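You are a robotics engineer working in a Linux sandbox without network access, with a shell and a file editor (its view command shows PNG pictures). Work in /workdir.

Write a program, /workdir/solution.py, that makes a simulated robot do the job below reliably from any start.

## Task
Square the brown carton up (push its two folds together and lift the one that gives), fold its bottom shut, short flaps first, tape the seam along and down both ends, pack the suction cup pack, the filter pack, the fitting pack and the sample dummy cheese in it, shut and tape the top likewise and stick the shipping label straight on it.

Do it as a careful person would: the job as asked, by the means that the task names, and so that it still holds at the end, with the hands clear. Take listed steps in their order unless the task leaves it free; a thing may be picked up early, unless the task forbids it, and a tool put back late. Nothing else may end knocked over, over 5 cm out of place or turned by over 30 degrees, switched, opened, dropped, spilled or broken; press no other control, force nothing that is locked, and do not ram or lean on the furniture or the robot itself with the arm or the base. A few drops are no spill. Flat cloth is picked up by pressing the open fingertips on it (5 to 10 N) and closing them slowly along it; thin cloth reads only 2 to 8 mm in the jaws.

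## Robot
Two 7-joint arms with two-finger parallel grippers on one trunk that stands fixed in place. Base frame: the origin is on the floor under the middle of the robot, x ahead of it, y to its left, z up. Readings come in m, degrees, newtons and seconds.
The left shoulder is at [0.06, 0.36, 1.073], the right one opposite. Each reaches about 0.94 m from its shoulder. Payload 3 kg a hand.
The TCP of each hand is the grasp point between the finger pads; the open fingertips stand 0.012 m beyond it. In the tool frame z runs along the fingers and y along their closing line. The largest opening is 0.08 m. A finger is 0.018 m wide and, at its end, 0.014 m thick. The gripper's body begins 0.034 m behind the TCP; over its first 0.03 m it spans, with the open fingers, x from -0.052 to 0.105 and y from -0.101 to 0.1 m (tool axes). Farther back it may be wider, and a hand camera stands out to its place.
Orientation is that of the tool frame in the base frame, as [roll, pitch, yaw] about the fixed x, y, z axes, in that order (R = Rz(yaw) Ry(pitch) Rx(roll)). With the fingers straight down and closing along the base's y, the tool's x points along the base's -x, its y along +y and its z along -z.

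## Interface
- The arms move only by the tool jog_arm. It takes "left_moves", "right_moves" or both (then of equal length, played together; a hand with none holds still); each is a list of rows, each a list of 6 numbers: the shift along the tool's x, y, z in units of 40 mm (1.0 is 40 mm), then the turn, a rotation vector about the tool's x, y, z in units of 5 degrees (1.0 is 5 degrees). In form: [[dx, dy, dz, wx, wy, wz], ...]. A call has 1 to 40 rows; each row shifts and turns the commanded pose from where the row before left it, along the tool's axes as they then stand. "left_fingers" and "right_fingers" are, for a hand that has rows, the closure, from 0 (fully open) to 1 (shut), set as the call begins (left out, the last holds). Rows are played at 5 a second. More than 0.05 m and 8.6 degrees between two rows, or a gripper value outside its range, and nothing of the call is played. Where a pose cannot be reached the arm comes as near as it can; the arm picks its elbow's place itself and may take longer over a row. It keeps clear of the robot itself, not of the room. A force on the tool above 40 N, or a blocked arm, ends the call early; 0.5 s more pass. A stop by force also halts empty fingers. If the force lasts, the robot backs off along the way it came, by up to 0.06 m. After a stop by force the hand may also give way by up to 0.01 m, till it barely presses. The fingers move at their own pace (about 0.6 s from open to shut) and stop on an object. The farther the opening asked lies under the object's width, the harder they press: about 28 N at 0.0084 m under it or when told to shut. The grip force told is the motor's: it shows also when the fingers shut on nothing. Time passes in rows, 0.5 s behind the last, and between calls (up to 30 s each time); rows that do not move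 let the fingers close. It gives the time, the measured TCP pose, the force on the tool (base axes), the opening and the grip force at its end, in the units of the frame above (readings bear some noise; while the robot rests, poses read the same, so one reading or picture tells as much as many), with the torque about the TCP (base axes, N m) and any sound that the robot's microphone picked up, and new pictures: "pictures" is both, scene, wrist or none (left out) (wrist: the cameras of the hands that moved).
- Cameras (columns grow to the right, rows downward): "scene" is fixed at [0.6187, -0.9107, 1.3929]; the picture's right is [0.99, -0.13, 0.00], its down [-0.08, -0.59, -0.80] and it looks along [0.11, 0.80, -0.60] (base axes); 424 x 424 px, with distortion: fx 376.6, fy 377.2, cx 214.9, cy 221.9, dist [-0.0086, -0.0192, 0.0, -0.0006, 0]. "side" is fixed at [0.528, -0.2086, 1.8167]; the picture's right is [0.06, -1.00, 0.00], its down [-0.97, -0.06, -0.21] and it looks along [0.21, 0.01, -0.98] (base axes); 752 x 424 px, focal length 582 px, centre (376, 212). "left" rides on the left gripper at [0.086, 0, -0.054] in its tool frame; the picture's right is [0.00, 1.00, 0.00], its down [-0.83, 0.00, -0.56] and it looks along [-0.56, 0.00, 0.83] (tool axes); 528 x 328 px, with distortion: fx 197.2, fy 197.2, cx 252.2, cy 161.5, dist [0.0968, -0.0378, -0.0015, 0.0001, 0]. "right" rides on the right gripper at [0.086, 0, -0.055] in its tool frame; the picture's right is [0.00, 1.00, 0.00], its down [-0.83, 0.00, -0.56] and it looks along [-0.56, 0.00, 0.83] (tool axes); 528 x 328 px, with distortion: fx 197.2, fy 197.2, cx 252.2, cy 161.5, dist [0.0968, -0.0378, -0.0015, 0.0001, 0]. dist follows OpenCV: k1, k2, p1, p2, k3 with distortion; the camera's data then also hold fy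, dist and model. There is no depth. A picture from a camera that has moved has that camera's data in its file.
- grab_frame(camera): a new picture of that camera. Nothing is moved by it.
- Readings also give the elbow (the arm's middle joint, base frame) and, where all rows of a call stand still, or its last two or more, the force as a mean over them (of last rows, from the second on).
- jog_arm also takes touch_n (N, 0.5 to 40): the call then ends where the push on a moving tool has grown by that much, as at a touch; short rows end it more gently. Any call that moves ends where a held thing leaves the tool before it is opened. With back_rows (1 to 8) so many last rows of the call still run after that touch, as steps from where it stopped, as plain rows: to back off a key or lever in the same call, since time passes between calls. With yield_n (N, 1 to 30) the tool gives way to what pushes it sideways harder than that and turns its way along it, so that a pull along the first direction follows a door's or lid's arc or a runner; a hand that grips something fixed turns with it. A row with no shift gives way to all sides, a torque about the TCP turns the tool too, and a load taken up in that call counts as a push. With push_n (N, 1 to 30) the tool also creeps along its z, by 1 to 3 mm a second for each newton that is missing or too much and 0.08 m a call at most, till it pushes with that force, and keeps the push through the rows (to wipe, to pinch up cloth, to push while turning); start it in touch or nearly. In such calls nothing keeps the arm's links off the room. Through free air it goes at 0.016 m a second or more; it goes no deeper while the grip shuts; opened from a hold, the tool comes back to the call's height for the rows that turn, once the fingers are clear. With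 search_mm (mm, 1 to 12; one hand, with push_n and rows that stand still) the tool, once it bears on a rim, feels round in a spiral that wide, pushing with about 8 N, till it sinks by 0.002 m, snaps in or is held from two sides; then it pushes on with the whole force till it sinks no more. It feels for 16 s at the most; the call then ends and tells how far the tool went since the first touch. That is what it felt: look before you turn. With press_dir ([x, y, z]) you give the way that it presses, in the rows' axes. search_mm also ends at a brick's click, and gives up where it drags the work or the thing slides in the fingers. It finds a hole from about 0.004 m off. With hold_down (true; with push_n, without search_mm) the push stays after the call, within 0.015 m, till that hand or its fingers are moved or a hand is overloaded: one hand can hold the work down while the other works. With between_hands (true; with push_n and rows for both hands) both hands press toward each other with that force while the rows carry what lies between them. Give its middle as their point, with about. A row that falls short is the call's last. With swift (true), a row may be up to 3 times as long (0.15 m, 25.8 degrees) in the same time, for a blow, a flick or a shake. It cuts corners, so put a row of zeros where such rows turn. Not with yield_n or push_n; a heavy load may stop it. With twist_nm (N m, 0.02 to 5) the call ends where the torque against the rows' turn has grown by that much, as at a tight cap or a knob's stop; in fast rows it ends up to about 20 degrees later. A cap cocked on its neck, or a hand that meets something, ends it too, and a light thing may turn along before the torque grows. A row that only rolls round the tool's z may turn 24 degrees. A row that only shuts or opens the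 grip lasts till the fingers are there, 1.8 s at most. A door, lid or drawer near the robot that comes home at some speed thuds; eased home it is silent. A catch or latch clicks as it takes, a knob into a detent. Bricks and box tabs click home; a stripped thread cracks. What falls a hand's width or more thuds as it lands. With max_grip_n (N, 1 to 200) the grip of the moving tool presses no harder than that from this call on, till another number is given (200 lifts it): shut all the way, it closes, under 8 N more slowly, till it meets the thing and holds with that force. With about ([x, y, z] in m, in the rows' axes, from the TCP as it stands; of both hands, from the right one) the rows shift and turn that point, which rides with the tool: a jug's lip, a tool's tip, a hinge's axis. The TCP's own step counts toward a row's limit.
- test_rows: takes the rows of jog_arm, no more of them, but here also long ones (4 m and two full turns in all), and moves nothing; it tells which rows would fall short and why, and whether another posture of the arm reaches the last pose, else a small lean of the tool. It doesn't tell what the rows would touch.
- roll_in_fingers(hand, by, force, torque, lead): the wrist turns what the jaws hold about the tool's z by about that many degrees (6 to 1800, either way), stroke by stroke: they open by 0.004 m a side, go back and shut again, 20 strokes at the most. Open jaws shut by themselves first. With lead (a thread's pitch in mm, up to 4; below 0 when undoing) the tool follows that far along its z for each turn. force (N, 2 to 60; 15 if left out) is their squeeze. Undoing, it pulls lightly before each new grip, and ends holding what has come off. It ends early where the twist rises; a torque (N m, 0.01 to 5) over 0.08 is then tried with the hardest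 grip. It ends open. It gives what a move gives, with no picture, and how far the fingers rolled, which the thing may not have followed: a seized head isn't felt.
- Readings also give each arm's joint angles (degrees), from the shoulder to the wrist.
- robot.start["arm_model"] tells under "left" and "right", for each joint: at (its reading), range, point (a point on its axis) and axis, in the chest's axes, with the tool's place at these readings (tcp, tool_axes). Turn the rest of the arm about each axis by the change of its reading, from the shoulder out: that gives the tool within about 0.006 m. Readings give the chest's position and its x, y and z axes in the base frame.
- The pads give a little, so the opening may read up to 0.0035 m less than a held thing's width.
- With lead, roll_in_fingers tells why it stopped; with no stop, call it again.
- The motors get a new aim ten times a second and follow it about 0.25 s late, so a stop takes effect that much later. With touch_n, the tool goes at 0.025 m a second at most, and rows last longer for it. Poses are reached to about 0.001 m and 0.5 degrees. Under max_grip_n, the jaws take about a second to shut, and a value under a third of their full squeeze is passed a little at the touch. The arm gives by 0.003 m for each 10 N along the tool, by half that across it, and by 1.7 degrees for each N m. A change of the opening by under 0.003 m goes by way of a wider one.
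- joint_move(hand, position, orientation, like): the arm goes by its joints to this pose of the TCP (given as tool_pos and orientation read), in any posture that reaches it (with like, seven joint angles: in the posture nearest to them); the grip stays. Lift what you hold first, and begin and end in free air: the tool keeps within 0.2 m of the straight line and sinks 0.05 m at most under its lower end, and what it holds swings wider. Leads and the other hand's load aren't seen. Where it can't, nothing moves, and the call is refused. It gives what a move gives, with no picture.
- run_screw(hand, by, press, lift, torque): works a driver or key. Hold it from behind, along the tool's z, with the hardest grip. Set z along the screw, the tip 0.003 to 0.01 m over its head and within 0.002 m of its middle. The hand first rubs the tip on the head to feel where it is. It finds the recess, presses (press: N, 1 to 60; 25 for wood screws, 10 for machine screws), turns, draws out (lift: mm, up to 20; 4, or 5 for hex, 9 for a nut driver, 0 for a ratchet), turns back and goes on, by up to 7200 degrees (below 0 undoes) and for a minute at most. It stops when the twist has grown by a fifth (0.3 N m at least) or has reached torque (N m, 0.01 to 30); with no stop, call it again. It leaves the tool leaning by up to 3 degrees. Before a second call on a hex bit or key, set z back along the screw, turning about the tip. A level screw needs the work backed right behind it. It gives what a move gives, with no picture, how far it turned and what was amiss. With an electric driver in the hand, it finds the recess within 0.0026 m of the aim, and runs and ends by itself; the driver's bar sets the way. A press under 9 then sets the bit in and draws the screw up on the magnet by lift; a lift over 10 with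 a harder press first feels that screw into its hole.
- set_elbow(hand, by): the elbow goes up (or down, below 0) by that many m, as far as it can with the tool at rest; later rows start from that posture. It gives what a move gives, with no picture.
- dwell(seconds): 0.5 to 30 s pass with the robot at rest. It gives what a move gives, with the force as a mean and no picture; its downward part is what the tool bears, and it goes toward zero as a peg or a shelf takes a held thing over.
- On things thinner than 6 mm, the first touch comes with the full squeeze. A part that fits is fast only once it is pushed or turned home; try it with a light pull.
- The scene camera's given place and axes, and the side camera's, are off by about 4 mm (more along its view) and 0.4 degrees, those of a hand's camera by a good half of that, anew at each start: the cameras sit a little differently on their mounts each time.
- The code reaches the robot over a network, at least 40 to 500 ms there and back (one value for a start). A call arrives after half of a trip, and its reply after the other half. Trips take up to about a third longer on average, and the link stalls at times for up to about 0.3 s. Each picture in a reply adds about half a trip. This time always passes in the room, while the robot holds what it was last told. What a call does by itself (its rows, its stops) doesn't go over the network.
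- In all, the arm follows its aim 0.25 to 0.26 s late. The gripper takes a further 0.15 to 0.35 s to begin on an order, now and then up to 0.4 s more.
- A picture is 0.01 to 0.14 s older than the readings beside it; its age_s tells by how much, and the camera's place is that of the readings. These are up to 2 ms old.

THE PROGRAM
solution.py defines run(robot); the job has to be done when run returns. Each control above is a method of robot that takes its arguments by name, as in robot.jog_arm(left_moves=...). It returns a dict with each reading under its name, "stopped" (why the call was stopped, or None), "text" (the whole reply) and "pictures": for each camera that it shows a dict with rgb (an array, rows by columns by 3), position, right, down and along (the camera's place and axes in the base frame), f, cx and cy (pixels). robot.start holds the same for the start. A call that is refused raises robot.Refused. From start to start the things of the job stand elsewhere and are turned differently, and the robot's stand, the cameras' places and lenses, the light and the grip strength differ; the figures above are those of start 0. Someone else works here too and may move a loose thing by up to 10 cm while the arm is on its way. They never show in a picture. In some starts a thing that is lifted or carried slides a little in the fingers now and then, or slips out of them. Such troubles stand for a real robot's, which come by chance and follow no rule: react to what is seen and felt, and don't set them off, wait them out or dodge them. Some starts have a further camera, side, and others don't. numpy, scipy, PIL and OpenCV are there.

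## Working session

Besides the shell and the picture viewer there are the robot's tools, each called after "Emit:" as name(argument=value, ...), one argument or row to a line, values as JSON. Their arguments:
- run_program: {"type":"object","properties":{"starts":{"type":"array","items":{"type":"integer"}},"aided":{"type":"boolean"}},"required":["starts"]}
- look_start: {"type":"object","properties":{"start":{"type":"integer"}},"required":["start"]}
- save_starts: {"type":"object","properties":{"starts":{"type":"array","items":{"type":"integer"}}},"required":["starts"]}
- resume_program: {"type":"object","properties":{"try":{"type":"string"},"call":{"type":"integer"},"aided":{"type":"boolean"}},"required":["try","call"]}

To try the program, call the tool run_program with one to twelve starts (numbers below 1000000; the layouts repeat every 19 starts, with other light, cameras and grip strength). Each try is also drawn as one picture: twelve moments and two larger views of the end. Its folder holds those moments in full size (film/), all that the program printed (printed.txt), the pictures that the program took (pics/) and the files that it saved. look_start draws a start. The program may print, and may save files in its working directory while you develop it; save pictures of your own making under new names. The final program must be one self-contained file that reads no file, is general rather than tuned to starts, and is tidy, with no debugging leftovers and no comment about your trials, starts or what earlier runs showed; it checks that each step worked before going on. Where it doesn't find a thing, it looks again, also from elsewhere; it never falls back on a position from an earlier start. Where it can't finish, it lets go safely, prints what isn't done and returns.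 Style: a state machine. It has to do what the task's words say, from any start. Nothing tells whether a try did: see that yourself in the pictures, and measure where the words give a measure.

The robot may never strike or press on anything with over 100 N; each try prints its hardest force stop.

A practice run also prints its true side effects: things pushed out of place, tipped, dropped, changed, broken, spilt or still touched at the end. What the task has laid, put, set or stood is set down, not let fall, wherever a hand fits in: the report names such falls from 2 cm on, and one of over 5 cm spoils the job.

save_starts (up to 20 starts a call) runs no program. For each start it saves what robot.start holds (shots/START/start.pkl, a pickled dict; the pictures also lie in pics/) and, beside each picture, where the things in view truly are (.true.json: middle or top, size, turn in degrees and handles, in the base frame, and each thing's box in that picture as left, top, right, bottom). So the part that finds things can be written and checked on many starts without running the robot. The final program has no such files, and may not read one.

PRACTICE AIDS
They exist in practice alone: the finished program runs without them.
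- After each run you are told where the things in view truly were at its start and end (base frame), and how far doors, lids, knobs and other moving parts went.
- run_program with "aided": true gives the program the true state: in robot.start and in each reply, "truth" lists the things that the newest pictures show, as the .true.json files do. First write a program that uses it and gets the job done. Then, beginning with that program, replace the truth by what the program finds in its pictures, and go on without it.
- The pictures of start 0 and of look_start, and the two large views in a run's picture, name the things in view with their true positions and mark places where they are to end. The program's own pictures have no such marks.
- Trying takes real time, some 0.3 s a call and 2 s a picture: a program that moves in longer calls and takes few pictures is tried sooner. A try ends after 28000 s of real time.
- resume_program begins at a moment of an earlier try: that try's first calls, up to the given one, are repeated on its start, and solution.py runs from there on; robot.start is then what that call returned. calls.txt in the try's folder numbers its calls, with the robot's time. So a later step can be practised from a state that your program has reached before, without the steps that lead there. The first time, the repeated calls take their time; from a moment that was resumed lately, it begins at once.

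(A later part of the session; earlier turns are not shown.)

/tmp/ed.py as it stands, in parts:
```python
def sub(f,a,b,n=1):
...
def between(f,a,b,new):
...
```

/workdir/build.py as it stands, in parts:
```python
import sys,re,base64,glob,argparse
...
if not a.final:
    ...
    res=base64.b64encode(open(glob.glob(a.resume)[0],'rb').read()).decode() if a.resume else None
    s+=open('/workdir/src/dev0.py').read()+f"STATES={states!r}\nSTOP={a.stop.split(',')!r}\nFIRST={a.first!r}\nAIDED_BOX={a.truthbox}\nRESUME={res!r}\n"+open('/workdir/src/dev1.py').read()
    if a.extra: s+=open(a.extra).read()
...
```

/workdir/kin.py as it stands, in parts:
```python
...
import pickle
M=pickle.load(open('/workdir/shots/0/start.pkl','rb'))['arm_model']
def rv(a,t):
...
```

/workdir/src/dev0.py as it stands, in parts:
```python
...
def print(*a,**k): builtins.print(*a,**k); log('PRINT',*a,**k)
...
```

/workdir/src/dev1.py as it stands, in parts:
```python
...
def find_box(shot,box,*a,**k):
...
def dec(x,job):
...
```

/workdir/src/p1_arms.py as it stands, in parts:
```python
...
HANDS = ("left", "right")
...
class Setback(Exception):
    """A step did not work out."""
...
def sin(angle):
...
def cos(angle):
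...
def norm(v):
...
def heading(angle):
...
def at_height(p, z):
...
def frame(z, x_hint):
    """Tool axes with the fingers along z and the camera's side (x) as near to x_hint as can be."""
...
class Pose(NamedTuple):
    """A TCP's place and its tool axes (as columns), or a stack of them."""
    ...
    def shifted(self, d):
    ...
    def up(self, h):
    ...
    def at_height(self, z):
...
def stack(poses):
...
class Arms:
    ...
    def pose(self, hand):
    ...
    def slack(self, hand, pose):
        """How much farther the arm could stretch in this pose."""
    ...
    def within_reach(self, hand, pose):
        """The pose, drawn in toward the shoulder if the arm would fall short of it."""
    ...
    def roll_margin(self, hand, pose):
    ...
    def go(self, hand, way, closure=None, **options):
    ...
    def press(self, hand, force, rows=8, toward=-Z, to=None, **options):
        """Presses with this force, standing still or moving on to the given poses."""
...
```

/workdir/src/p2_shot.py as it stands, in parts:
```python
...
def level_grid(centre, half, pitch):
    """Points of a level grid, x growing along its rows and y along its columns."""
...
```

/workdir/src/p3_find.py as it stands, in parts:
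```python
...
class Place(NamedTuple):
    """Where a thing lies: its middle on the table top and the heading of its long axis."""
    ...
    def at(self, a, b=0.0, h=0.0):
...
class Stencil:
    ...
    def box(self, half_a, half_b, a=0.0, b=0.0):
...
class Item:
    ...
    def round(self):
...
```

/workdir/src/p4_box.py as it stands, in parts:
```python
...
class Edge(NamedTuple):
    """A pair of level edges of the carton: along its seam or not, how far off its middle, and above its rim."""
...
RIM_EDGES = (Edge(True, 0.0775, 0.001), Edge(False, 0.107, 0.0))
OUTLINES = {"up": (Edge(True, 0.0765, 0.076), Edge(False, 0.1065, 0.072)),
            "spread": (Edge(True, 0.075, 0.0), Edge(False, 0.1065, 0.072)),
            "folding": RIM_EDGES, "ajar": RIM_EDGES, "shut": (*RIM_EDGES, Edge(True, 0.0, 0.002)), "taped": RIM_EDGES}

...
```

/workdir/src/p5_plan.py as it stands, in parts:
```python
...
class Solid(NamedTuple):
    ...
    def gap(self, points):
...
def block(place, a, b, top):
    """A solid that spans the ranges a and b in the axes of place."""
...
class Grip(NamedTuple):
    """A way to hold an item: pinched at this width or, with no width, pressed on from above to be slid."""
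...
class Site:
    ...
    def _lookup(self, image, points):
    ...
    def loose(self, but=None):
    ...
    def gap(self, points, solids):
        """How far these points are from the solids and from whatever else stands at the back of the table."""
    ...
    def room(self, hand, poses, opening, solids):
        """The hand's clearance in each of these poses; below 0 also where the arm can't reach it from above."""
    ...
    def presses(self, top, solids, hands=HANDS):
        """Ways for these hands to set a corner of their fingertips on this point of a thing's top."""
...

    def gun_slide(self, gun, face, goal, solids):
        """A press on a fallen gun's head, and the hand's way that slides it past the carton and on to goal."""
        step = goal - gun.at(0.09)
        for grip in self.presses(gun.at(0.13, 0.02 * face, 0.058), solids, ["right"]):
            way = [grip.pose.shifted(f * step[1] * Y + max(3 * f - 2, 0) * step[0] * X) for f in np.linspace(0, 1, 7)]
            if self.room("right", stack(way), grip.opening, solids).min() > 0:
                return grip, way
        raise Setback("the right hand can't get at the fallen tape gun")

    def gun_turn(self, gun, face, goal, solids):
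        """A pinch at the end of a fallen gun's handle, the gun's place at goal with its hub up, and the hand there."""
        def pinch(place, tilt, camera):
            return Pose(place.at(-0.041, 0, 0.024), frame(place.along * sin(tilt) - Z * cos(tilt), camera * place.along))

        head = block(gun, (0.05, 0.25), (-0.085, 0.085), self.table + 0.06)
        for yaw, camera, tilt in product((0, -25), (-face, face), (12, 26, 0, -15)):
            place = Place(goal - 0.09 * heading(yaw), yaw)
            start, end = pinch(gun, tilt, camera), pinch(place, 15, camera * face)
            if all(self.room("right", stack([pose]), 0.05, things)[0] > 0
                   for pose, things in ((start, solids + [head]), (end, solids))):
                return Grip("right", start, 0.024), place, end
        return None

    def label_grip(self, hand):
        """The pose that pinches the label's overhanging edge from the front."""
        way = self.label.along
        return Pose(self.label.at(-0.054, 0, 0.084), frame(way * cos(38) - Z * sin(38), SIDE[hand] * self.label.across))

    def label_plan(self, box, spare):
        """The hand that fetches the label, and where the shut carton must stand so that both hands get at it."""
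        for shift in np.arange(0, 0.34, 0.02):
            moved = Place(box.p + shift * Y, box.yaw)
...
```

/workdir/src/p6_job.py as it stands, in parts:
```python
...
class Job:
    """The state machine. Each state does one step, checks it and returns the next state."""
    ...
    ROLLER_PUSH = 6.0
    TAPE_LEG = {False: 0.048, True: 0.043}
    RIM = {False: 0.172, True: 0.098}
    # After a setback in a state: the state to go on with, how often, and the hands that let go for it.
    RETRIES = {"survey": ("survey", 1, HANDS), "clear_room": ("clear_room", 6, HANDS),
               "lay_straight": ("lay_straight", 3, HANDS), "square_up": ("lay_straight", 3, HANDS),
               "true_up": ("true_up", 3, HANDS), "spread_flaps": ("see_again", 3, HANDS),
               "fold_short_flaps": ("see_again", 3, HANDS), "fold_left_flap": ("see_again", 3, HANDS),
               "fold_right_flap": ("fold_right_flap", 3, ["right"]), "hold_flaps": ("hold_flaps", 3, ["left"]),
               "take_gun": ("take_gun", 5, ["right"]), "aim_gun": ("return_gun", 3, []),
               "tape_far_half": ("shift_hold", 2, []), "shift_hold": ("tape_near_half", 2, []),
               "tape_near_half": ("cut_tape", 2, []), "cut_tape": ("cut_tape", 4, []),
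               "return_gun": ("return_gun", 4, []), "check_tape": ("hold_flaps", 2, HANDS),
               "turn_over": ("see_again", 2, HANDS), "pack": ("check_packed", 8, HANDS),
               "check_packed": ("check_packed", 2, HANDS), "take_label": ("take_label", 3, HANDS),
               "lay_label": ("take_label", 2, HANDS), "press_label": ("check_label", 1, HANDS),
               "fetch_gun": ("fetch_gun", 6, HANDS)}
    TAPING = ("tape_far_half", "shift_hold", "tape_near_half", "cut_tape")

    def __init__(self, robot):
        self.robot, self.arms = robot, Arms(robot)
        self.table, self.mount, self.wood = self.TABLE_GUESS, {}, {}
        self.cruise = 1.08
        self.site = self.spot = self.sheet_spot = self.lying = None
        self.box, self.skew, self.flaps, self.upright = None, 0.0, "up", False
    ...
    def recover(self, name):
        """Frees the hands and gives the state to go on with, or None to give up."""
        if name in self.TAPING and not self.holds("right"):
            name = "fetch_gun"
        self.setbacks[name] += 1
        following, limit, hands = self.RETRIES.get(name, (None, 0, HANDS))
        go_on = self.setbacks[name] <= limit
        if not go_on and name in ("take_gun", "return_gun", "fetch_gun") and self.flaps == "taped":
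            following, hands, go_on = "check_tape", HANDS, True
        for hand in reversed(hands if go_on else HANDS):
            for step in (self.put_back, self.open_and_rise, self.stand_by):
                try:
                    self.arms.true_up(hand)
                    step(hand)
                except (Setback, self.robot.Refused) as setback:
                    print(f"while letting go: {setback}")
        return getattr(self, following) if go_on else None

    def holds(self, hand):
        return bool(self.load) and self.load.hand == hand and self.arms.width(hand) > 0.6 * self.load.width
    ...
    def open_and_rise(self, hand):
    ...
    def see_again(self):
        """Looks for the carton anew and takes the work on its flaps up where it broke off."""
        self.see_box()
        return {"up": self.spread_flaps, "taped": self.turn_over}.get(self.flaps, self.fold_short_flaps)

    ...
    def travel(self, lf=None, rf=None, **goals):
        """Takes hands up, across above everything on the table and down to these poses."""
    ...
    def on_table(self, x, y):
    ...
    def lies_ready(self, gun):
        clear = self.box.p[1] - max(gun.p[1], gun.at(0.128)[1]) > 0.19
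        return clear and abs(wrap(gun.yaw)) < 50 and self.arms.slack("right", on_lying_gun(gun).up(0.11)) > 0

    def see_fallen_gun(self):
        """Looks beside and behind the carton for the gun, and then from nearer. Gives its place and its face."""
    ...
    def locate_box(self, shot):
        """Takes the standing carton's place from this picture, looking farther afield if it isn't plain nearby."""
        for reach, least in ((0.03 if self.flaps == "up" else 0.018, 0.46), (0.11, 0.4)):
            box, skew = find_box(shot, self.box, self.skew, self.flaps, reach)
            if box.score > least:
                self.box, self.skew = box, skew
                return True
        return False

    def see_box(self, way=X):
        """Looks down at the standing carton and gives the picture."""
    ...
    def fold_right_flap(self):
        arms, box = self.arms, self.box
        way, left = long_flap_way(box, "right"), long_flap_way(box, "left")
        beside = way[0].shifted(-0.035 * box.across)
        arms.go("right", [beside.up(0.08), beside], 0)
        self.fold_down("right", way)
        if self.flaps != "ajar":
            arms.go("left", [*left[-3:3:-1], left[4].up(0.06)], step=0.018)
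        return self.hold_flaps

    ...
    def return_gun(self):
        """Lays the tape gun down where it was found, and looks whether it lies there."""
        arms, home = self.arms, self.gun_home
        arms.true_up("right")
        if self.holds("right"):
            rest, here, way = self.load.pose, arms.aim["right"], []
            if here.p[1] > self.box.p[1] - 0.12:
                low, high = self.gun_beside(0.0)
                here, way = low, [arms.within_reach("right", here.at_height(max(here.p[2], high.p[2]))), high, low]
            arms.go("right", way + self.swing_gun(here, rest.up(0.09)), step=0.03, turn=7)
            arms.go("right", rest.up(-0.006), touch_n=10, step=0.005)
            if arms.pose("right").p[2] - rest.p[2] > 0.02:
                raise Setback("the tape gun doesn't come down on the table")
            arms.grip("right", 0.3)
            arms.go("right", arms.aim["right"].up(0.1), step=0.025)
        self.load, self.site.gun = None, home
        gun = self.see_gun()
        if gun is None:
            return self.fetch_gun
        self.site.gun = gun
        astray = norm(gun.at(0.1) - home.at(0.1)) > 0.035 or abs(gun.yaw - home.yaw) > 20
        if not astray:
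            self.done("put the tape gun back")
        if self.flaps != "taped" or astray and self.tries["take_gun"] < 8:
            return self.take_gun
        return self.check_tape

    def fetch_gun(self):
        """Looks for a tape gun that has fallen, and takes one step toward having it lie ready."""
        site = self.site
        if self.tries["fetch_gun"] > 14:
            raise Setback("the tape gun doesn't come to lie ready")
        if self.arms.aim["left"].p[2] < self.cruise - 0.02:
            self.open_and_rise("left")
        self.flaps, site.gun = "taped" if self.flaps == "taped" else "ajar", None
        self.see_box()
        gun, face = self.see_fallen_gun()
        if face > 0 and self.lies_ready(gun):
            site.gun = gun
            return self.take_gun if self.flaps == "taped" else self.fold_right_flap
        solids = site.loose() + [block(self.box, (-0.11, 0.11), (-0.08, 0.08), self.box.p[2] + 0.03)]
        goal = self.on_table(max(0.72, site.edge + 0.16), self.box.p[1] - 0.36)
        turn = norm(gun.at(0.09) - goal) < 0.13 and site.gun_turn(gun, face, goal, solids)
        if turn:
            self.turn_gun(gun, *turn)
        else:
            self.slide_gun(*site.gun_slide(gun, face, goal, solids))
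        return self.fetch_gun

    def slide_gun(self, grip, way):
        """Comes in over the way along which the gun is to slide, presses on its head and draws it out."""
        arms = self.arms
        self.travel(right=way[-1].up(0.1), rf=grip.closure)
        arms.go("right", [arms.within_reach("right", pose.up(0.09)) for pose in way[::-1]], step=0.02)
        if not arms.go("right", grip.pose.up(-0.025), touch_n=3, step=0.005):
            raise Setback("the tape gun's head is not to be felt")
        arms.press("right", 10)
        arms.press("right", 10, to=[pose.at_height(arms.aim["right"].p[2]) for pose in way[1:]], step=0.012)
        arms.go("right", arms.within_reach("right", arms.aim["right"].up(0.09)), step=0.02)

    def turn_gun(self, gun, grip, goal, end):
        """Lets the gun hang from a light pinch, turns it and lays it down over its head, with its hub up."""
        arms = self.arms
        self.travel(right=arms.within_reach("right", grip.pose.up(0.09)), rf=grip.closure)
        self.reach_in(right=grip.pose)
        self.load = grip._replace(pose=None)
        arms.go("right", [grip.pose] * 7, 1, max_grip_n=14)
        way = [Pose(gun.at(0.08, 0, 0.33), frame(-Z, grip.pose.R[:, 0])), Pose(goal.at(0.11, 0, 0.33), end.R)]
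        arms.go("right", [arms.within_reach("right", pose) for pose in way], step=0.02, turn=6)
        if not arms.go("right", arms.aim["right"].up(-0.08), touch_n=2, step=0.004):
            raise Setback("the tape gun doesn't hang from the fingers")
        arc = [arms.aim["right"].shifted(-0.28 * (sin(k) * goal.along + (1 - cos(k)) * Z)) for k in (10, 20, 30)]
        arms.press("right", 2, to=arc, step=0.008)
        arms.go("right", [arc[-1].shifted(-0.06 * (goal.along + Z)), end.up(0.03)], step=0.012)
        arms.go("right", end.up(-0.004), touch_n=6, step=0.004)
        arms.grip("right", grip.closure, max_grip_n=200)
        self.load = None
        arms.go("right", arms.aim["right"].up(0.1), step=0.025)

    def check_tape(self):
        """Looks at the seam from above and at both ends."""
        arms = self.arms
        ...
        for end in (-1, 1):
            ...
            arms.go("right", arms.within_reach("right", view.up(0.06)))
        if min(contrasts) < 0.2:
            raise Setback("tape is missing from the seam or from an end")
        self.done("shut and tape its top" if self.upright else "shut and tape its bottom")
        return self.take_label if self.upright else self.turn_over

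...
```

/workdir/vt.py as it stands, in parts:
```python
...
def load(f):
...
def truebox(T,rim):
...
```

```bash
cd /workdir && cat vt.py | head -60; sed -n 75,113p src/dev1.py | cut -c1-220
```

```text
import glob,pickle,json,os
for f in ('p1_arms','p2_shot','p3_find','p4_box'):
    if os.path.exists(f'/workdir/src/{f}.py'): exec(open(f'/workdir/src/{f}.py').read())
np.set_printoptions(precision=3, suppress=True, linewidth=200)
def truth(s):
    d={}
    for f in sorted(glob.glob(f'/workdir/shots/{s}/pics/*.true.json')):
        for x in json.load(open(f))['things']: d[x['name']]=x
    return d
def starts(): return sorted(int(x) for x in os.listdir('/workdir/shots'))
def alltruth():
    T={}
    for s in starts(): T.setdefault(s%19,{}).update(truth(s))
    return T
def startshots(s,cal=True):
    D=pickle.load(open(f'/workdir/shots/{s}/start.pkl','rb')); d=D['pictures']; out=[]
    for h in HANDS:
        tool=Pose(np.array(D[h+'_tool_pos']),Rotation.from_euler('xyz',D[h+'_orientation'],degrees=True).as_matrix())
        S=Shot(d[h],tool); S=Shot(d[h],tool,S.find_mount(S) if cal else (0,0,0)); out.append(S.balance(S.wood(.74)))
    return out
def load(f):
    p=pickle.load(open(f,'rb')); p['rgb']=cv2.imdecode(p['rgb'],1)
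    if 'tool' in p: tool=Pose(*p['tool'])
    else:
        R=np.array([p[k] for k in('right','down','along')]).T@Shot.AXES; tool=Pose(np.array(p['position'])-R@Shot.PLACE,R)
    S=Shot(p,tool,p.get('mount',(0,0,0)))
    if 'mount' not in p: S=Shot(p,tool,S.find_mount(S))
    S.truth=p['truth']; S.caller=p['caller']; S.name=f; S.tool=tool; S.extra=p.get('extra')
    return S.balance(p['wood'] if 'wood' in p else S.wood(.74))
def gridpts(c,yaw,hx,hy,res):
    a=heading(yaw); b=np.cross(Z,a); xs=np.arange(-hx,hx+1e-9,res); ys=np.arange(hy,-hy-1e-9,-res)
    return np.array(c)+xs[None,:,None]*a+ys[:,None,None]*b
def save(ims,cols,f='/workdir/v/a.png'):
    h=max(i.shape[0] for i in ims); w=max(i.shape[1] for i in ims); W=np.zeros((h*((len(ims)+cols-1)//cols),w*min(cols,len(ims)),3),np.uint8)
    for k,i in enumerate(ims):
        if i.ndim==2: i=np.dstack([i]*3)
        W[k//cols*h:k//cols*h+i.shape[0],k%cols*w:k%cols*w+i.shape[1]]=np.clip(i,0,255)
    cv2.imwrite(f,W[:,:,::-1]); print(W.shape)
def truebox(T,rim):
    if 'brown carton' not in T or 'brown carton back wall' not in T: return None
    f,b=T['brown carton'],T['brown carton back wall']; F,B=np.array(f['centre']),np.array(b['centre'])
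    yaw=wrap(f['yaw'],180); c=(F+B)/2; sk=None
    for k in('brown carton left wall','brown carton right wall'):
        if k in T: sk=(T[k]['now']-90)*(1 if rim>.88 else -1)
    if sk is None: sk=(90-b['now'])*(1 if rim>.88 else -1)
    if 'brown carton left wall' in T and 'brown carton right wall' in T:
        yaw=wrap(azimuth(np.array(T['brown carton left wall']['centre'])-T['brown carton right wall']['centre']),180)
    return Place(at_height(c,rim),float(yaw)),sk
STAGE={'true_up':'up','turn_over':'up','fold_short_flaps':'spread','pack_top':'spread','fold_short_flaps_top':'spread','check_tape':'taped','check_tape_top':'taped'}
    return x
def dec(x,job):
    if isinstance(x,tuple) and x and isinstance(x[0],str) and x[0].startswith('#'):
        if x[0]=='#item': return ITEMS[x[1]]
        if x[0]=='#nt': return globals()[x[1]](*[dec(v,job) for v in x[2]])
        if x[0]=='#cnt': return Counter(x[1])
        if x[0]=='#dict': return {dec(k,job):dec(v,job) for k,v in x[1]}
        s=Site.__new__(Site); s.__dict__={k:dec(v,job) for k,v in x[1].items()}; s.arms=job.arms; s.grid=level_grid((*s.MIDDLE,s.table),s.HALF,s.PITCH); return s
    if isinstance(x,list): return [dec(v,job) for v in x]
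    if isinstance(x,np.ndarray) and x.dtype==np.float16: return x.astype(np.float32)
    return x
def run(robot):
    global BASE
    spy=SPY[0]=Spy(robot); names=[n for n in STATES]
    def wrapstate(n):
        f=getattr(Job,n)
        def g(self):
            call=spy.n+BASE
            key=n+('_top' if self.upright else '')
            spy.job=self; spy.state=key
            log('STATE',key,'call',call,'t=%.0f'%self.arms.reply['time'],_time.strftime('%H:%M:%S',_time.gmtime()))
            d={k:enc(v) for k,v in self.__dict__.items() if k not in('robot','arms','survey')}
            open('state_%03d_%s.pkl'%(call,key),'wb').write(zlib.compress(pickle.dumps((n,call,d,enc(self.arms.aim)))))
            if key in STOP: return None
            try: return f(self)
            except (Setback,spy.Refused): raise
            except Exception: log('BUG',traceback.format_exc()); raise
        g.__name__=n; setattr(Job,n,g)
    for n in names: wrapstate(n)
    if RESUME:
        n,BASE,d,aim=pickle.loads(zlib.decompress(base64.b64decode(RESUME)))
        job=Job.__new__(Job); job.robot=spy
        if 'chest position' not in spy.start: spy.start['chest position']=[0,0,1.073]
        fresh=Job(spy); job.__dict__.update(fresh.__dict__); job.__dict__.update({k:dec(v,job) for k,v in d.items()}); job.arms.aim=dec(aim,job)
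        job.survey=getattr(job,FIRST or n)
    else: job=Job(spy)
    try: job.run()
    except Exception: log(traceback.format_exc()); raise
    log('END t=%.0f calls %d'%(job.arms.reply['time'],spy.n+BASE))
```

```bash
cd /workdir && cat > /tmp/aj.py <<'E'
exec(open('vt.py').read())
sh=[]
for d in sorted(glob.glob('runs/056_start*')):
    k=0
    for f in sorted(glob.glob(d+'/shot_*right.pkl')):
        p=pickle.load(open(f,'rb'))
        if 'see_box' in p['caller'] and p['extra']['state']=='fetch_gun':
            k+=1
            if k in(1,2,4):
                S=load(f); t=truebox(S.truth,S.extra['box'][0][2])
                if t: sh.append((S,t[0]))
print(len(sh))
V={'rim':RIM_EDGES,'free':(Edge(True,.0235,.0545),),'free+rim':(*RIM_EDGES,Edge(True,.0235,.0545)),'free+hinge':(RIM_EDGES[0],Edge(True,.0235,.0545)),'shut':OUTLINES['shut']}
for S,t in sh:
    T=S.truth; out='%s %s '%(S.name[14:-10],[round(T[k]['now']) for k in T if 'bottom' in k and ('front' in k or 'back' in k)])
    b0=Place(at_height(np.array([.69,-.205,0]),t.p[2]),0.)
    for n,e in V.items():
        OUTLINES['x']=e
        r,_=find_box(S,b0,0,'x',.11)
        out+='| %s %4.0f %4.0f %4.1f s%.2f '%(n,*(1e3*(r.p-t.p)[:2]),r.yaw-t.yaw,r.score)
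    print(out)
E
python3 - < /tmp/aj.py
```

```text
29
100/shot_150 [90, 90] | rim   -0    1 -0.5 s0.53 | free  113  -25 -3.0 s0.41 | free+rim   -0    0 -0.5 s0.38 | free+hinge  -12   79 -0.2 s0.35 | shut    1    0  0.0 s0.59 
100/shot_165 [90, 90] | rim    1    1 -0.0 s0.51 | free  112  -25 -2.5 s0.42 | free+rim    0    1 -0.5 s0.37 | free+hinge  -12   79  0.0 s0.36 | shut    1    0  0.0 s0.57 
100/shot_195 [90, 90] | rim   -0    0 -0.5 s0.52 | free  114  -24 -2.2 s0.42 | free+rim   -0    0 -0.5 s0.38 | free+hinge  -13   77  0.5 s0.35 | shut    1    0  0.0 s0.58 
101/shot_135 [46, 45] | rim   -3   49 -1.5 s0.44 | free   17    1 -0.2 s0.67 | free+rim   -1   -0 -0.2 s0.56 | free+hinge   32    2 -0.5 s0.57 | shut   -3   29 -0.4 s0.46 
101/shot_149 [44, 46] | rim   -3   48 -2.3 s0.49 | free    3    1 -0.2 s0.71 | free+rim   -2    0 -0.2 s0.57 | free+hinge   32    2 -0.5 s0.58 | shut   -3   29 -0.5 s0.46 
101/shot_177 [44, 46] | rim   -2   48 -2.3 s0.49 | free    3    0  0.1 s0.71 | free+rim   -2   -0 -0.5 s0.56 | free+hinge   31    2 -0.4 s0.56 | shut   -2   28 -0.7 s0.46 
102/shot_160 [90, 90] | rim   -2   -1 -1.1 s0.53 | free    2  -46 -0.1 s0.46 | free+rim   -2    0 -1.3 s0.47 | free+hinge    1    0 -0.8 s0.43 | shut   -3  -24 -0.5 s0.46 
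102/shot_172 [90, 90] | rim   -3   -0 -0.6 s0.49 | free   13   41  0.0 s0.45 | free+rim   -2    1 -2.1 s0.42 | free+hinge    3    1 -1.8 s0.35 | shut   -4  -24 -0.5 s0.44 
102/shot_198 [90, 90] | rim   -3   -1 -0.8 s0.51 | free   27   42  1.2 s0.41 | free+rim   -2    1 -1.9 s0.41 | free+hinge    2   -3  1.3 s0.35 | shut   -4  -25 -0.5 s0.43 
91/shot_158 [90, 90] | rim    0   -0 -0.3 s0.45 | free   66  -34 -0.3 s0.48 | free+rim    0    2 -0.8 s0.39 | free+hinge    1    3 -0.8 s0.32 | shut    3  -23 -0.0 s0.42 
91/shot_172 [90, 90] | rim   -0   -1 -0.3 s0.47 | free   25  -36  0.5 s0.45 | free+rim    0   -2 -0.0 s0.41 | free+hinge   -2   -2  0.5 s0.36 | shut    2  -24 -0.0 s0.41 
91/shot_200 [90, 90] | rim    0   -0 -0.3 s0.47 | free   66  -29  0.8 s0.42 | free+rim    0   -2  0.2 s0.41 | free+hinge   -0   -1  0.8 s0.34 | shut    2  -23 -0.0 s0.42 
93/shot_101 [45, 46] | rim   -3    0 -0.2 s0.48 | free    4    1 -0.5 s0.72 | free+rim   -3   -0 -0.5 s0.54 | free+hinge    4    1 -0.2 s0.61 | shut   -4  -30 -1.0 s0.42 
93/shot_115 [46, 45] | rim   -1    0 -0.5 s0.47 | free   21    2 -0.4 s0.69 | free+rim   -1    0 -0.5 s0.54 | free+hinge    3    1 -0.5 s0.60 | shut   -9   28 -0.2 s0.42 
93/shot_140 [46, 45] | rim   -2    1 -0.5 s0.47 | free    3    1 -0.5 s0.70 | free+rim   -2    1 -0.5 s0.54 | free+hinge    3    1 -0.5 s0.60 | shut   -2   29 -0.7 s0.43 
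94/shot_127 [46, 45] | rim   -2    0  0.1 s0.53 | free    3   -1  0.1 s0.70 | free+rim   -1   -1  0.1 s0.58 | free+hinge    3   -0  0.1 s0.62 | shut   -2  -30 -0.8 s0.47 
94/shot_139 [46, 45] | rim   -1    1  0.1 s0.48 | free    3   -0  0.1 s0.71 | free+rim   -1    0 -0.1 s0.55 | free+hinge    3    1  0.1 s0.60 | shut   -8   27 -0.2 s0.45 
96/shot_129 [46, 46] | rim   -0  -48 -0.4 s0.47 | free    4    0  0.1 s0.70 | free+rim   -2    0  0.1 s0.54 | free+hinge    4    0  0.3 s0.58 | shut   -1  -28 -0.2 s0.46 
96/shot_143 [46, 46] | rim   -5   -0  0.1 s0.48 | free    3   -1  0.1 s0.69 | free+rim   -5   -1  0.1 s0.54 | free+hinge    2   -0  0.1 s0.59 | shut   -1  -29 -0.4 s0.42 
96/shot_167 [46, 46] | rim   -1    0 -0.2 s0.47 | free    4   -1  0.1 s0.69 | free+rim   -1   -0  0.1 s0.53 | free+hinge    3   -0  0.1 s0.59 | shut   -1  -29 -0.4 s0.43 
97/shot_102 [45, 47] | rim   -5   48 -0.2 s0.48 | free    2   -0  0.7 s0.66 | free+rim   -4    1  0.4 s0.51 | free+hinge    2    1  0.7 s0.53 | shut   -4   28  0.1 s0.45 
97/shot_115 [47, 45] | rim  -12  -63 -0.2 s0.48 | free    2   -1  0.4 s0.66 | free+rim   -3   -1  0.7 s0.49 | free+hinge    3   -0  0.7 s0.52 | shut  -12  -43 -0.4 s0.42 
97/shot_139 [47, 45] | rim  -14  -60 -0.2 s0.47 | free    2   -1  0.4 s0.67 | free+rim   -3    0  0.4 s0.49 | free+hinge    2    1  0.7 s0.53 | shut   -3   18  0.4 s0.41 
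98/shot_160 [46, 45] | rim   -7  -44  0.5 s0.47 | free    3    2 -0.0 s0.69 | free+rim   -7    2  0.5 s0.51 | free+hinge    1    1  0.2 s0.54 | shut   -7   33  0.0 s0.46 
98/shot_173 [46, 44] | rim    9   53 -0.8 s0.42 | free   30   -5 -0.9 s0.72 | free+rim   -1    1 -0.3 s0.50 | free+hinge    2    0 -0.3 s0.56 | shut    5   34 -0.3 s0.43 
98/shot_201 [46, 44] | rim   10   60 -0.9 s0.41 | free    2    0 -0.3 s0.71 | free+rim   -1    1 -0.3 s0.49 | free+hinge    3    0 -0.3 s0.55 | shut    6   42 -0.6 s0.43 
99/shot_112 [45, 46] | rim   -1    1  0.0 s0.48 | free    3    0  0.5 s0.69 | free+rim   -0    0  0.2 s0.53 | free+hinge    3    1  0.5 s0.58 | shut   -1   28  0.0 s0.44 
99/shot_127 [45, 46] | rim   -1    1  0.0 s0.49 | free    3    0  0.2 s0.69 | free+rim   -1    0  0.2 s0.54 | free+hinge    3    1  0.5 s0.58 | shut   -2   28 -0.1 s0.45 
99/shot_157 [46, 45] | rim   -1    0  0.0 s0.49 | free    3   -0  0.2 s0.69 | free+rim   -1   -0  0.2 s0.55 | free+hinge    3    0  0.5 s0.59 | shut   -1   27 -0.1 s0.45 
```

```bash
cd /workdir && cat > /tmp/gt.py <<'E'
import os,sys
os.chdir('/tmp')
src=''.join(open(f'/workdir/src/{f}.py').read() for f in ('p1_arms','p2_shot','p3_find','p4_box','p5_plan','p6_job','dev0'))
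exec(src)
import zlib,glob
d1=open('/workdir/src/dev1.py').read(); exec(d1[d1.index('def dec'):d1.index('def run')])
class R: start=pickle.load(open('/workdir/shots/0/start.pkl','rb'))
def job_at(f):
    n,call,d,aim=pickle.loads(zlib.decompress(open(f,'rb').read())); job=Job(R); job.__dict__.update({k:dec(v,job) for k,v in d.items()}); return job
E
cat /tmp/gt.py > /tmp/g2.py; cat >> /tmp/g2.py <<'E'
for s,f,p,yaw in((96,'177',(.757,-.473),-111),(97,'137',(.809,-.495),-157),(98,'171',(.737,-.514),-101)):
    j=job_at(f'/workdir/runs/056_start{s}/state_{f}_fetch_gun.pkl'); site=j.site; site.gun=None
    gun=Place(np.array([*p,j.table]),yaw); face=-1
    solids = site.loose() + [block(j.box, (-0.11, 0.11), (-0.08, 0.08), j.box.p[2] + 0.03)]
    goal = j.on_table(max(0.72, site.edge + 0.16), j.box.p[1] - 0.36)
    builtins.print(s,goal,norm(gun.at(.09)-goal))
    def pinch(place, tilt, camera):
        return Pose(place.at(-0.041, 0, 0.024), frame(place.along * sin(tilt) - Z * cos(tilt), camera * place.along))
    head = block(gun, (0.05, 0.25), (-0.085, 0.085), j.table + 0.06)
    for y, camera, tilt in product((0, -25), (-face, face), (12, 26, 0, -15)):
        place = Place(goal - 0.09 * heading(y), y)
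        start, end = pinch(gun, tilt, camera), pinch(place, 15, camera * face)
        builtins.print(y,camera,tilt,site.room('right',stack([start]),.05,solids+[head]),'slack %.3f %.3f roll %.0f'%(j.arms.slack('right',start),j.arms.slack('right',start.up(.09)),j.arms.roll_margin('right',start)),site.room('right',stack([end]),.05,solids),'roll %.0f'%j.arms.roll_margin('right',end))
E
python3 - < /tmp/g2.py
```

```text
96 [ 0.72   -0.5612  0.7397] 0.006323496260671412
0 1 12 [-0.0187] slack 0.064 0.072 roll 134 [0.0273] roll 140
0 1 26 [-0.0218] slack 0.046 0.054 roll 134 [0.0273] roll 140
0 1 0 [-0.0138] slack 0.077 0.084 roll 134 [0.0273] roll 140
0 1 -15 [-0.0245] slack 0.087 0.096 roll 134 [0.0273] roll 140
0 -1 12 [-1.] slack 0.064 0.072 roll 14 [-1.] roll 8
0 -1 26 [-1.] slack 0.046 0.054 roll 14 [-1.] roll 8
0 -1 0 [-1.] slack 0.077 0.084 roll 14 [-1.] roll 8
0 -1 -15 [-1.] slack 0.087 0.096 roll 14 [-1.] roll 8
-25 1 12 [-0.0187] slack 0.064 0.072 roll 134 [0.0273] roll 109
-25 1 26 [-0.0218] slack 0.046 0.054 roll 134 [0.0273] roll 109
-25 1 0 [-0.0138] slack 0.077 0.084 roll 134 [0.0273] roll 109
-25 1 -15 [-0.0245] slack 0.087 0.096 roll 134 [0.0273] roll 109
-25 -1 12 [-1.] slack 0.064 0.072 roll 14 [0.0273] roll 39
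-25 -1 26 [-1.] slack 0.046 0.054 roll 14 [0.0273] roll 39
-25 -1 0 [-1.] slack 0.077 0.084 roll 14 [0.0273] roll 39
-25 -1 -15 [-1.] slack 0.087 0.096 roll 14 [0.0273] roll 39
97 [ 0.72   -0.5292  0.7398] 0.006229881275910281
0 1 12 [-1.] slack -0.040 -0.035 roll 151 [0.0273] roll 137
0 1 26 [-1.] slack -0.087 -0.082 roll 151 [0.0273] roll 137
0 1 0 [-1.] slack -0.003 0.004 roll 151 [0.0273] roll 137
0 1 -15 [-0.0245] slack 0.036 0.047 roll 151 [0.0273] roll 137
0 -1 12 [-1.] slack -0.040 -0.035 roll -3 [-1.] roll 11
0 -1 26 [-1.] slack -0.087 -0.082 roll -3 [-1.] roll 11
0 -1 0 [-1.] slack -0.003 0.004 roll -3 [-1.] roll 11
0 -1 -15 [-1.] slack 0.036 0.047 roll -3 [-1.] roll 11
-25 1 12 [-1.] slack -0.040 -0.035 roll 151 [0.0273] roll 106
-25 1 26 [-1.] slack -0.087 -0.082 roll 151 [0.0273] roll 106
-25 1 0 [-1.] slack -0.003 0.004 roll 151 [0.0273] roll 106
-25 1 -15 [-0.0245] slack 0.036 0.047 roll 151 [0.0273] roll 106
-25 -1 12 [-1.] slack -0.040 -0.035 roll -3 [0.0273] roll 42
-25 -1 26 [-1.] slack -0.087 -0.082 roll -3 [0.0273] roll 42
-25 -1 0 [-1.] slack -0.003 0.004 roll -3 [0.0273] roll 42
-25 -1 -15 [-1.] slack 0.036 0.047 roll -3 [0.0273] roll 42
98 [ 0.72   -0.613   0.7399] 0.010654954955812822
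0 1 12 [0.0151] slack 0.095 0.103 roll 121 [0.0273] roll 145
0 1 26 [0.009] slack 0.087 0.097 roll 121 [0.0273] roll 145
0 1 0 [-0.006] slack 0.098 0.106 roll 121 [0.0273] roll 145
0 1 -15 [-0.0245] slack 0.096 0.105 roll 121 [0.0273] roll 145
0 -1 12 [0.0154] slack 0.095 0.103 roll 27 [-1.] roll 3
0 -1 26 [0.0078] slack 0.087 0.097 roll 27 [-1.] roll 3
0 -1 0 [0.0275] slack 0.098 0.106 roll 27 [-1.] roll 3
0 -1 -15 [0.024] slack 0.096 0.105 roll 27 [-1.] roll 3
-25 1 12 [0.0151] slack 0.095 0.103 roll 121 [0.0273] roll 114
-25 1 26 [0.009] slack 0.087 0.097 roll 121 [0.0273] roll 114
-25 1 0 [-0.006] slack 0.098 0.106 roll 121 [0.0273] roll 114
-25 1 -15 [-0.0245] slack 0.096 0.105 roll 121 [0.0273] roll 114
-25 -1 12 [0.0154] slack 0.095 0.103 roll 27 [0.0273] roll 34
-25 -1 26 [0.0078] slack 0.087 0.097 roll 27 [0.0273] roll 34
-25 -1 0 [0.0275] slack 0.098 0.106 roll 27 [0.0273] roll 34
-25 -1 -15 [0.024] slack 0.096 0.105 roll 27 [0.0273] roll 34
```

```bash
cd /workdir && cat > /tmp/e.py <<'E'
exec(open('/tmp/ed.py').read())
sub(B,'''            "folding": RIM_EDGES, "ajar": RIM_EDGES, "shut": (*RIM_EDGES, Edge(True, 0.0, 0.002)), "taped": RIM_EDGES}''',
'''            "folding": RIM_EDGES, "ajar": (*RIM_EDGES, *RIM_EDGES, Edge(True, 0.0235, 0.0545)),
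            "shut": (*RIM_EDGES, Edge(True, 0.0, 0.002)), "taped": RIM_EDGES}''')
between(P,'    def gun_slide(','    def label_grip(','''    def gun_slide(self, gun, face, goal, solids):
        """A press on a fallen gun's head, and the hand's way that slides it past the carton to where it can be had."""
        def handy(spot):
            place = Place(spot - 0.09 * gun.along, gun.yaw)
            on_table = self._lookup(self.inset, [place.at(0.03), place.at(0.17)]).min() > 0.04
            return on_table and self.gun_turn(place, face, goal, solids, 0.012)

        spots = sorted(level_grid(goal, (0.12, 0.09), 0.03).reshape(-1, 3), key=lambda spot: norm(spot - goal))
        step = next(filter(handy, spots), goal) - gun.at(0.09)
        for grip in self.presses(gun.at(0.13, 0.02 * face, 0.058), solids, ["right"]):
            way = [grip.pose.shifted(f * step[1] * Y + max(3 * f - 2, 0) * step[0] * X) for f in np.linspace(0, 1, 7)]
            if self.room("right", stack(way), grip.opening, solids).min() > 0:
                return grip, way
        raise Setback("the right hand can't get at the fallen tape gun")

    def gun_turn(self, gun, face, goal, solids, spare=0.0):
        """A pinch at the end of a fallen gun's handle, the gun's place at goal with its hub up, and the hand there."""
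        def pinch(place, tilt, camera):
            axes = frame(place.along * sin(tilt) - Z * cos(tilt), camera * place.along)
            return Pose(place.at(-0.041, 0, 0.024), axes)

        head = block(gun, (0.05, 0.25), (-0.085, 0.085), self.table + 0.06)
        for yaw, camera, tilt in product((0, -25), (-face, face), (12, 26, 0, -15)):
            place = Place(goal - 0.09 * heading(yaw), yaw)
            start, end = pinch(gun, tilt, camera), pinch(place, 15, camera * face)
            room = self.room("right", stack([start]), 0.05, solids + [head]), self.room("right", stack([end]), 0.05, solids)
            if np.min(room) > spare and self.arms.slack("right", start) > spare:
                return Grip("right", start, 0.024), place, end
        return None

''')
sub(J,'''"hold_flaps": ("hold_flaps", 3, ["left"]),''','''"hold_flaps": ("see_again", 3, HANDS),''')
sub(J,'''"check_tape": ("hold_flaps", 2, HANDS),''','''"check_tape": ("see_again", 2, HANDS),''')
sub(J,'''"fetch_gun": ("fetch_gun", 6, HANDS)}''','''"taping": ("return_gun", 3, ["left"]), "fetch_gun": ("fetch_gun", 3, HANDS)}''')
sub(J,'''        if name in self.TAPING and not self.holds("right"):
            name = "fetch_gun"
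''','''        if name in self.TAPING and not (self.holds("right") and self.setbacks[name] < self.RETRIES[name][1]):
            name = "taping"
''')
sub(J,'''                    print(f"while letting go: {setback}")
''','''                    print(f"while letting go: {setback}")
        if "left" in hands and self.flaps == "shut":
            self.flaps = "ajar"
''')
sub(J,'''        return {"up": self.spread_flaps, "taped": self.turn_over}.get(self.flaps, self.fold_short_flaps)''',
'''        states = {"up": self.spread_flaps, "ajar": self.fold_right_flap, "taped": self.turn_over}
        return states.get(self.flaps, self.fold_short_flaps)''')
sub(J,'''        clear = self.box.p[1] - max(gun.p[1], gun.at(0.128)[1]) > 0.19
''','''        clear = self.box.p[1] - max(gun.p[1], gun.at(0.128)[1]) > 0.19 and gun.p[0] > 0.56
''')
sub(J,'''        if self.flaps != "ajar":
            arms.go("left", [*left[-3:3:-1], left[4].up(0.06)], step=0.018)
''','''        left_holds, self.flaps = self.flaps == "folding", "ajar"
        if left_holds:
            arms.go("left", [*left[-3:3:-1], left[4].up(0.06)], step=0.018)
''')
sub(J,'''        if self.flaps != "taped" or astray and self.tries["take_gun"] < 8:
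            return self.take_gun
        return self.check_tape
''','''        if self.flaps == "shut" or self.flaps == "taped" and astray and self.tries["take_gun"] < 8:
            return self.take_gun
        return self.check_tape if self.flaps == "taped" else self.see_again
''')
between(J,'    def fetch_gun(','    def turn_gun(','''    def fetch_gun(self):
        """Looks for a tape gun that has fallen, and takes one step toward having it lie ready."""
        if self.tries["fetch_gun"] > 12:
            raise Setback("the tape gun doesn't come to lie ready")
        if self.flaps == "shut":
            self.open_and_rise("left")
            self.flaps = "ajar"
        self.see_box()
        gun, face = self.see_fallen_gun()
        self.site.gun, site = gun, copy(self.site)
        if face > 0 and self.lies_ready(gun):
            return self.take_gun if self.flaps == "taped" else self.fold_right_flap
        site.gun = None
        solids = site.loose() + [block(self.box, (-0.11, 0.11), (-0.08, 0.08), self.box.p[2] + 0.03)]
        goal = self.on_table(max(0.72, site.edge + 0.16), self.box.p[1] - 0.36)
        turn = norm(gun.at(0.09) - goal) < 0.17 and site.gun_turn(gun, face, goal, solids)
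        if turn:
            self.turn_gun(gun, *turn)
        else:
            aside = max((gun.across, -gun.across), key=lambda way: site.gap(gun.at(0.13, 0, 0.02) + 0.1 * way, solids))
            self.slide_gun(*site.gun_slide(gun, face, goal, solids), aside)
        return self.fetch_gun

    def slide_gun(self, grip, way, aside):
        """Presses on the gun's head and draws it along the way or, if it stands on edge, tips it over to this side."""
        arms = self.arms
        self.travel(right=way[-1].up(0.1), rf=grip.closure)
        arms.go("right", [arms.within_reach("right", pose.up(0.09)) for pose in way[::-1]], step=0.02)
        if not arms.go("right", grip.pose.up(-0.025), touch_n=3, step=0.005):
            raise Setback("the tape gun's head is not to be felt")
        touch = arms.aim["right"]
        if touch.p[2] - grip.pose.p[2] > 0.022:
            arms.press("right", 5, to=arms.within_reach("right", touch.shifted(0.06 * aside)), step=0.005)
        else:
            arms.press("right", 10)
            arms.press("right", 10, to=[pose.at_height(arms.aim["right"].p[2]) for pose in way[1:]], step=0.012)
        arms.go("right", arms.within_reach("right", arms.aim["right"].up(0.09)), step=0.02)

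''')
sub(J,'''        if min(contrasts) < 0.2:
''','''        if min(contrasts) < 0.2:
            self.flaps = "ajar"
''')
E
cat /tmp/ed.py; python3 - < /tmp/e.py && sed -i "s/^V=.*/V={'ajar':OUTLINES['ajar']}/" /tmp/aj.py && python3 - < /tmp/aj.py | awk '{print $1,$2,$3,$6,$7,$8,$9}' | column -c 200
cat /tmp/gt.py > /tmp/g2.py; cat >> /tmp/g2.py <<'E'
import time
for s,f,p,yaw in((96,'177',(.757,-.473),-111),(97,'137',(.809,-.495),-157),(98,'171',(.737,-.514),-101)):
  j=job_at(f'/workdir/runs/056_start{s}/state_{f}_fetch_gun.pkl'); site=j.site; site.gun=None
  solids = site.loose() + [block(j.box, (-0.11, 0.11), (-0.08, 0.08), j.box.p[2] + 0.03)]
  goal = j.on_table(max(0.72, site.edge + 0.16), j.box.p[1] - 0.36)
  for face in (-1,1):
    out=[]
    for y in range(-180,180,30):
        gun=Place(np.array([.78,-.5,j.table])-.09*heading(y),y); t=time.time()
        try:
            g,way=site.gun_slide(gun,face,goal,solids); step=way[-1].p-way[0].p
            out.append('%d:%s'%(y,'ok' if site.gun_turn(Place(gun.p+step,y),face,goal,solids) else 'NO'))
        except Setback: out.append('%d:noslide'%y)
    builtins.print(s,face,*out,'%.1f'%(time.time()-t))
E
python3 - < /tmp/g2.py
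```

```text
def sub(f,a,b,n=1):
    s=open(f).read(); assert s.count(a)>=1,(f,a); assert n!=1 or s.count(a)==1,(f,a,s.count(a)); open(f,'w').write(s.replace(a,b))
def between(f,a,b,new):
    s=open(f).read(); i=s.index(a); j=s.index(b,i+1) if b else len(s); open(f,'w').write(s[:i]+new+s[j:])
A,S,F,B,P,J,D=['/workdir/src/'+n+'.py' for n in 'p1_arms p2_shot p3_find p4_box p5_plan p6_job dev1'.split()]
96 -1 -180:ok -150:ok -120:ok -90:ok -60:ok -30:ok 0:ok 30:ok 60:ok 90:ok 120:ok 150:ok 0.2
96 1 -180:ok -150:ok -120:ok -90:ok -60:ok -30:ok 0:ok 30:ok 60:ok 90:ok 120:ok 150:ok 0.1
97 -1 -180:ok -150:ok -120:ok -90:ok -60:ok -30:ok 0:ok 30:ok 60:ok 90:ok 120:ok 150:ok 0.2
97 1 -180:ok -150:ok -120:ok -90:ok -60:ok -30:ok 0:ok 30:ok 60:ok 90:ok 120:ok 150:ok 0.3
98 -1 -180:ok -150:ok -120:ok -90:ok -60:ok -30:ok 0:ok 30:ok 60:ok 90:ok 120:ok 150:ok 0.4
98 1 -180:ok -150:ok -120:ok -90:ok -60:ok -30:ok 0:ok 30:ok 60:ok 90:ok 120:ok 150:ok 0.4bash: column: command not found
```

```bash
cd /workdir && python3 - < /tmp/aj.py | awk '{printf "%s %s %s %s %s; ", $1,$6,$7,$8,$9}'; echo; python3 - < /tmp/lint.py | head; grep -n "\] \* [0-9]" src/p6_job.py | cut -c1-150
```

```text
29    ; 100/shot_150 -0 1 -0.5 s0.44; 100/shot_165 0 1 -0.5 s0.43; 100/shot_195 -0 0 -0.5 s0.43; 101/shot_135 -1 -0 -0.2 s0.53; 101/shot_149 -2 -0 -0.2 s0.54; 101/shot_177 -2 47 -1.8 s0.47; 102/shot_160 -2 0 -1.3 s0.50; 102/shot_172 -2 1 -1.9 s0.44; 102/shot_198 -3 0 -1.6 s0.45; 91/shot_158 0 1 -0.8 s0.41; 91/shot_172 -0 -2 -0.3 s0.43; 91/shot_200 0 -1 -0.0 s0.43; 93/shot_101 -3 -0 -0.2 s0.52; 93/shot_115 -1 0 -0.5 s0.51; 93/shot_140 -2 1 -0.5 s0.51; 94/shot_127 -2 -0 0.0 s0.56; 94/shot_139 -1 1 0.1 s0.52; 96/shot_129 -2 0 0.1 s0.51; 96/shot_143 -4 -0 0.1 s0.51; 96/shot_167 -2 -0 0.1 s0.51; 97/shot_102 -4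 1 0.4 s0.49; 97/shot_115 -3 -0 0.7 s0.46; 97/shot_139 -3 0 0.7 s0.46; 98/shot_160 -7 2 0.5 s0.48; 98/shot_173 -1 1 -0.3 s0.47; 98/shot_201 -1 1 -0.6 s0.46; 99/shot_112 -1 0 0.2 s0.51; 99/shot_127 -1 0 0.2 s0.52; 99/shot_157 -1 0 0.0 s0.52; 
noattr Item find_tumbled
unused glimpsed shot
unused glimpsed points
noattr Cheese upright
noattr Cheese pattern
noattr Pack upright
noattr Pack upright
21:    return on_flap(box.at(a, SIDE[hand] * 0.076), inward, fold, r, inward, dip, face)
34:    return on_flap(box.at(-SIDE[hand] * 0.103, 0, -0.004), inward, fold, r, box.along, dip)
526:        arms.move(left=[left] * 4, right=[right] * 4, lf=1, rf=1)
533:        arms.move(*([pose] * 4 for pose in sheared(1, -0.001)), lf=0.65, rf=0.65)
644:        arms.go("right", [grip.up(0.03)] + [grip.up(0.11)] * 5, step=0.012)
695:            arms.go("right", [roller(0.135, 0.03, 12)] * 2, turn=3)
719:                arms.go("right", [pose] * 4, step=0.005, turn=2)
725:            self.arms.go("right", [self.roller(a, self.roller_height, lean)] * 4, step=0.008, turn=3)
739:        arms.go("right", [self.roller(0.133, -0.007, 12)] * 2, step=0.008, turn=3)
776:                arms.press("right", self.ROLLER_PUSH, toward=box.along, to=[tipped] * 3, step=0.006, turn=2)
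860:        arms.go("right", [grip.pose] * 7, 1, max_grip_n=14)
905:        way = [both(half, 40)] * 2 + [both(half, 40 - 40 * f, 0, 0.1 * f) for f in np.linspace(0.1, 1, 10)]
999:        arms.go(hand, [grip] * 6, 1)
```

```bash
cd /workdir && cat > /tmp/e.py <<'E'
exec(open('/tmp/ed.py').read())
sub(B,'(*RIM_EDGES, *RIM_EDGES, Edge(True, 0.0235','(*RIM_EDGES, Edge(True, 0.0235')
sub(J,'(0.11, 0.4))','(0.11, 0.35))')
sub(J,'[grip.up(0.03)] + [grip.up(0.11)] * 5, step=0.012','grip.up(0.11), step=0.012')
E
python3 - < /tmp/e.py && sed -i 's/\[_K%12\]/[(_K+3)%12]/' /tmp/gd.py && python3 build.py --stop turn_over --extra /tmp/gd.py
```

```text
2334 lines
```

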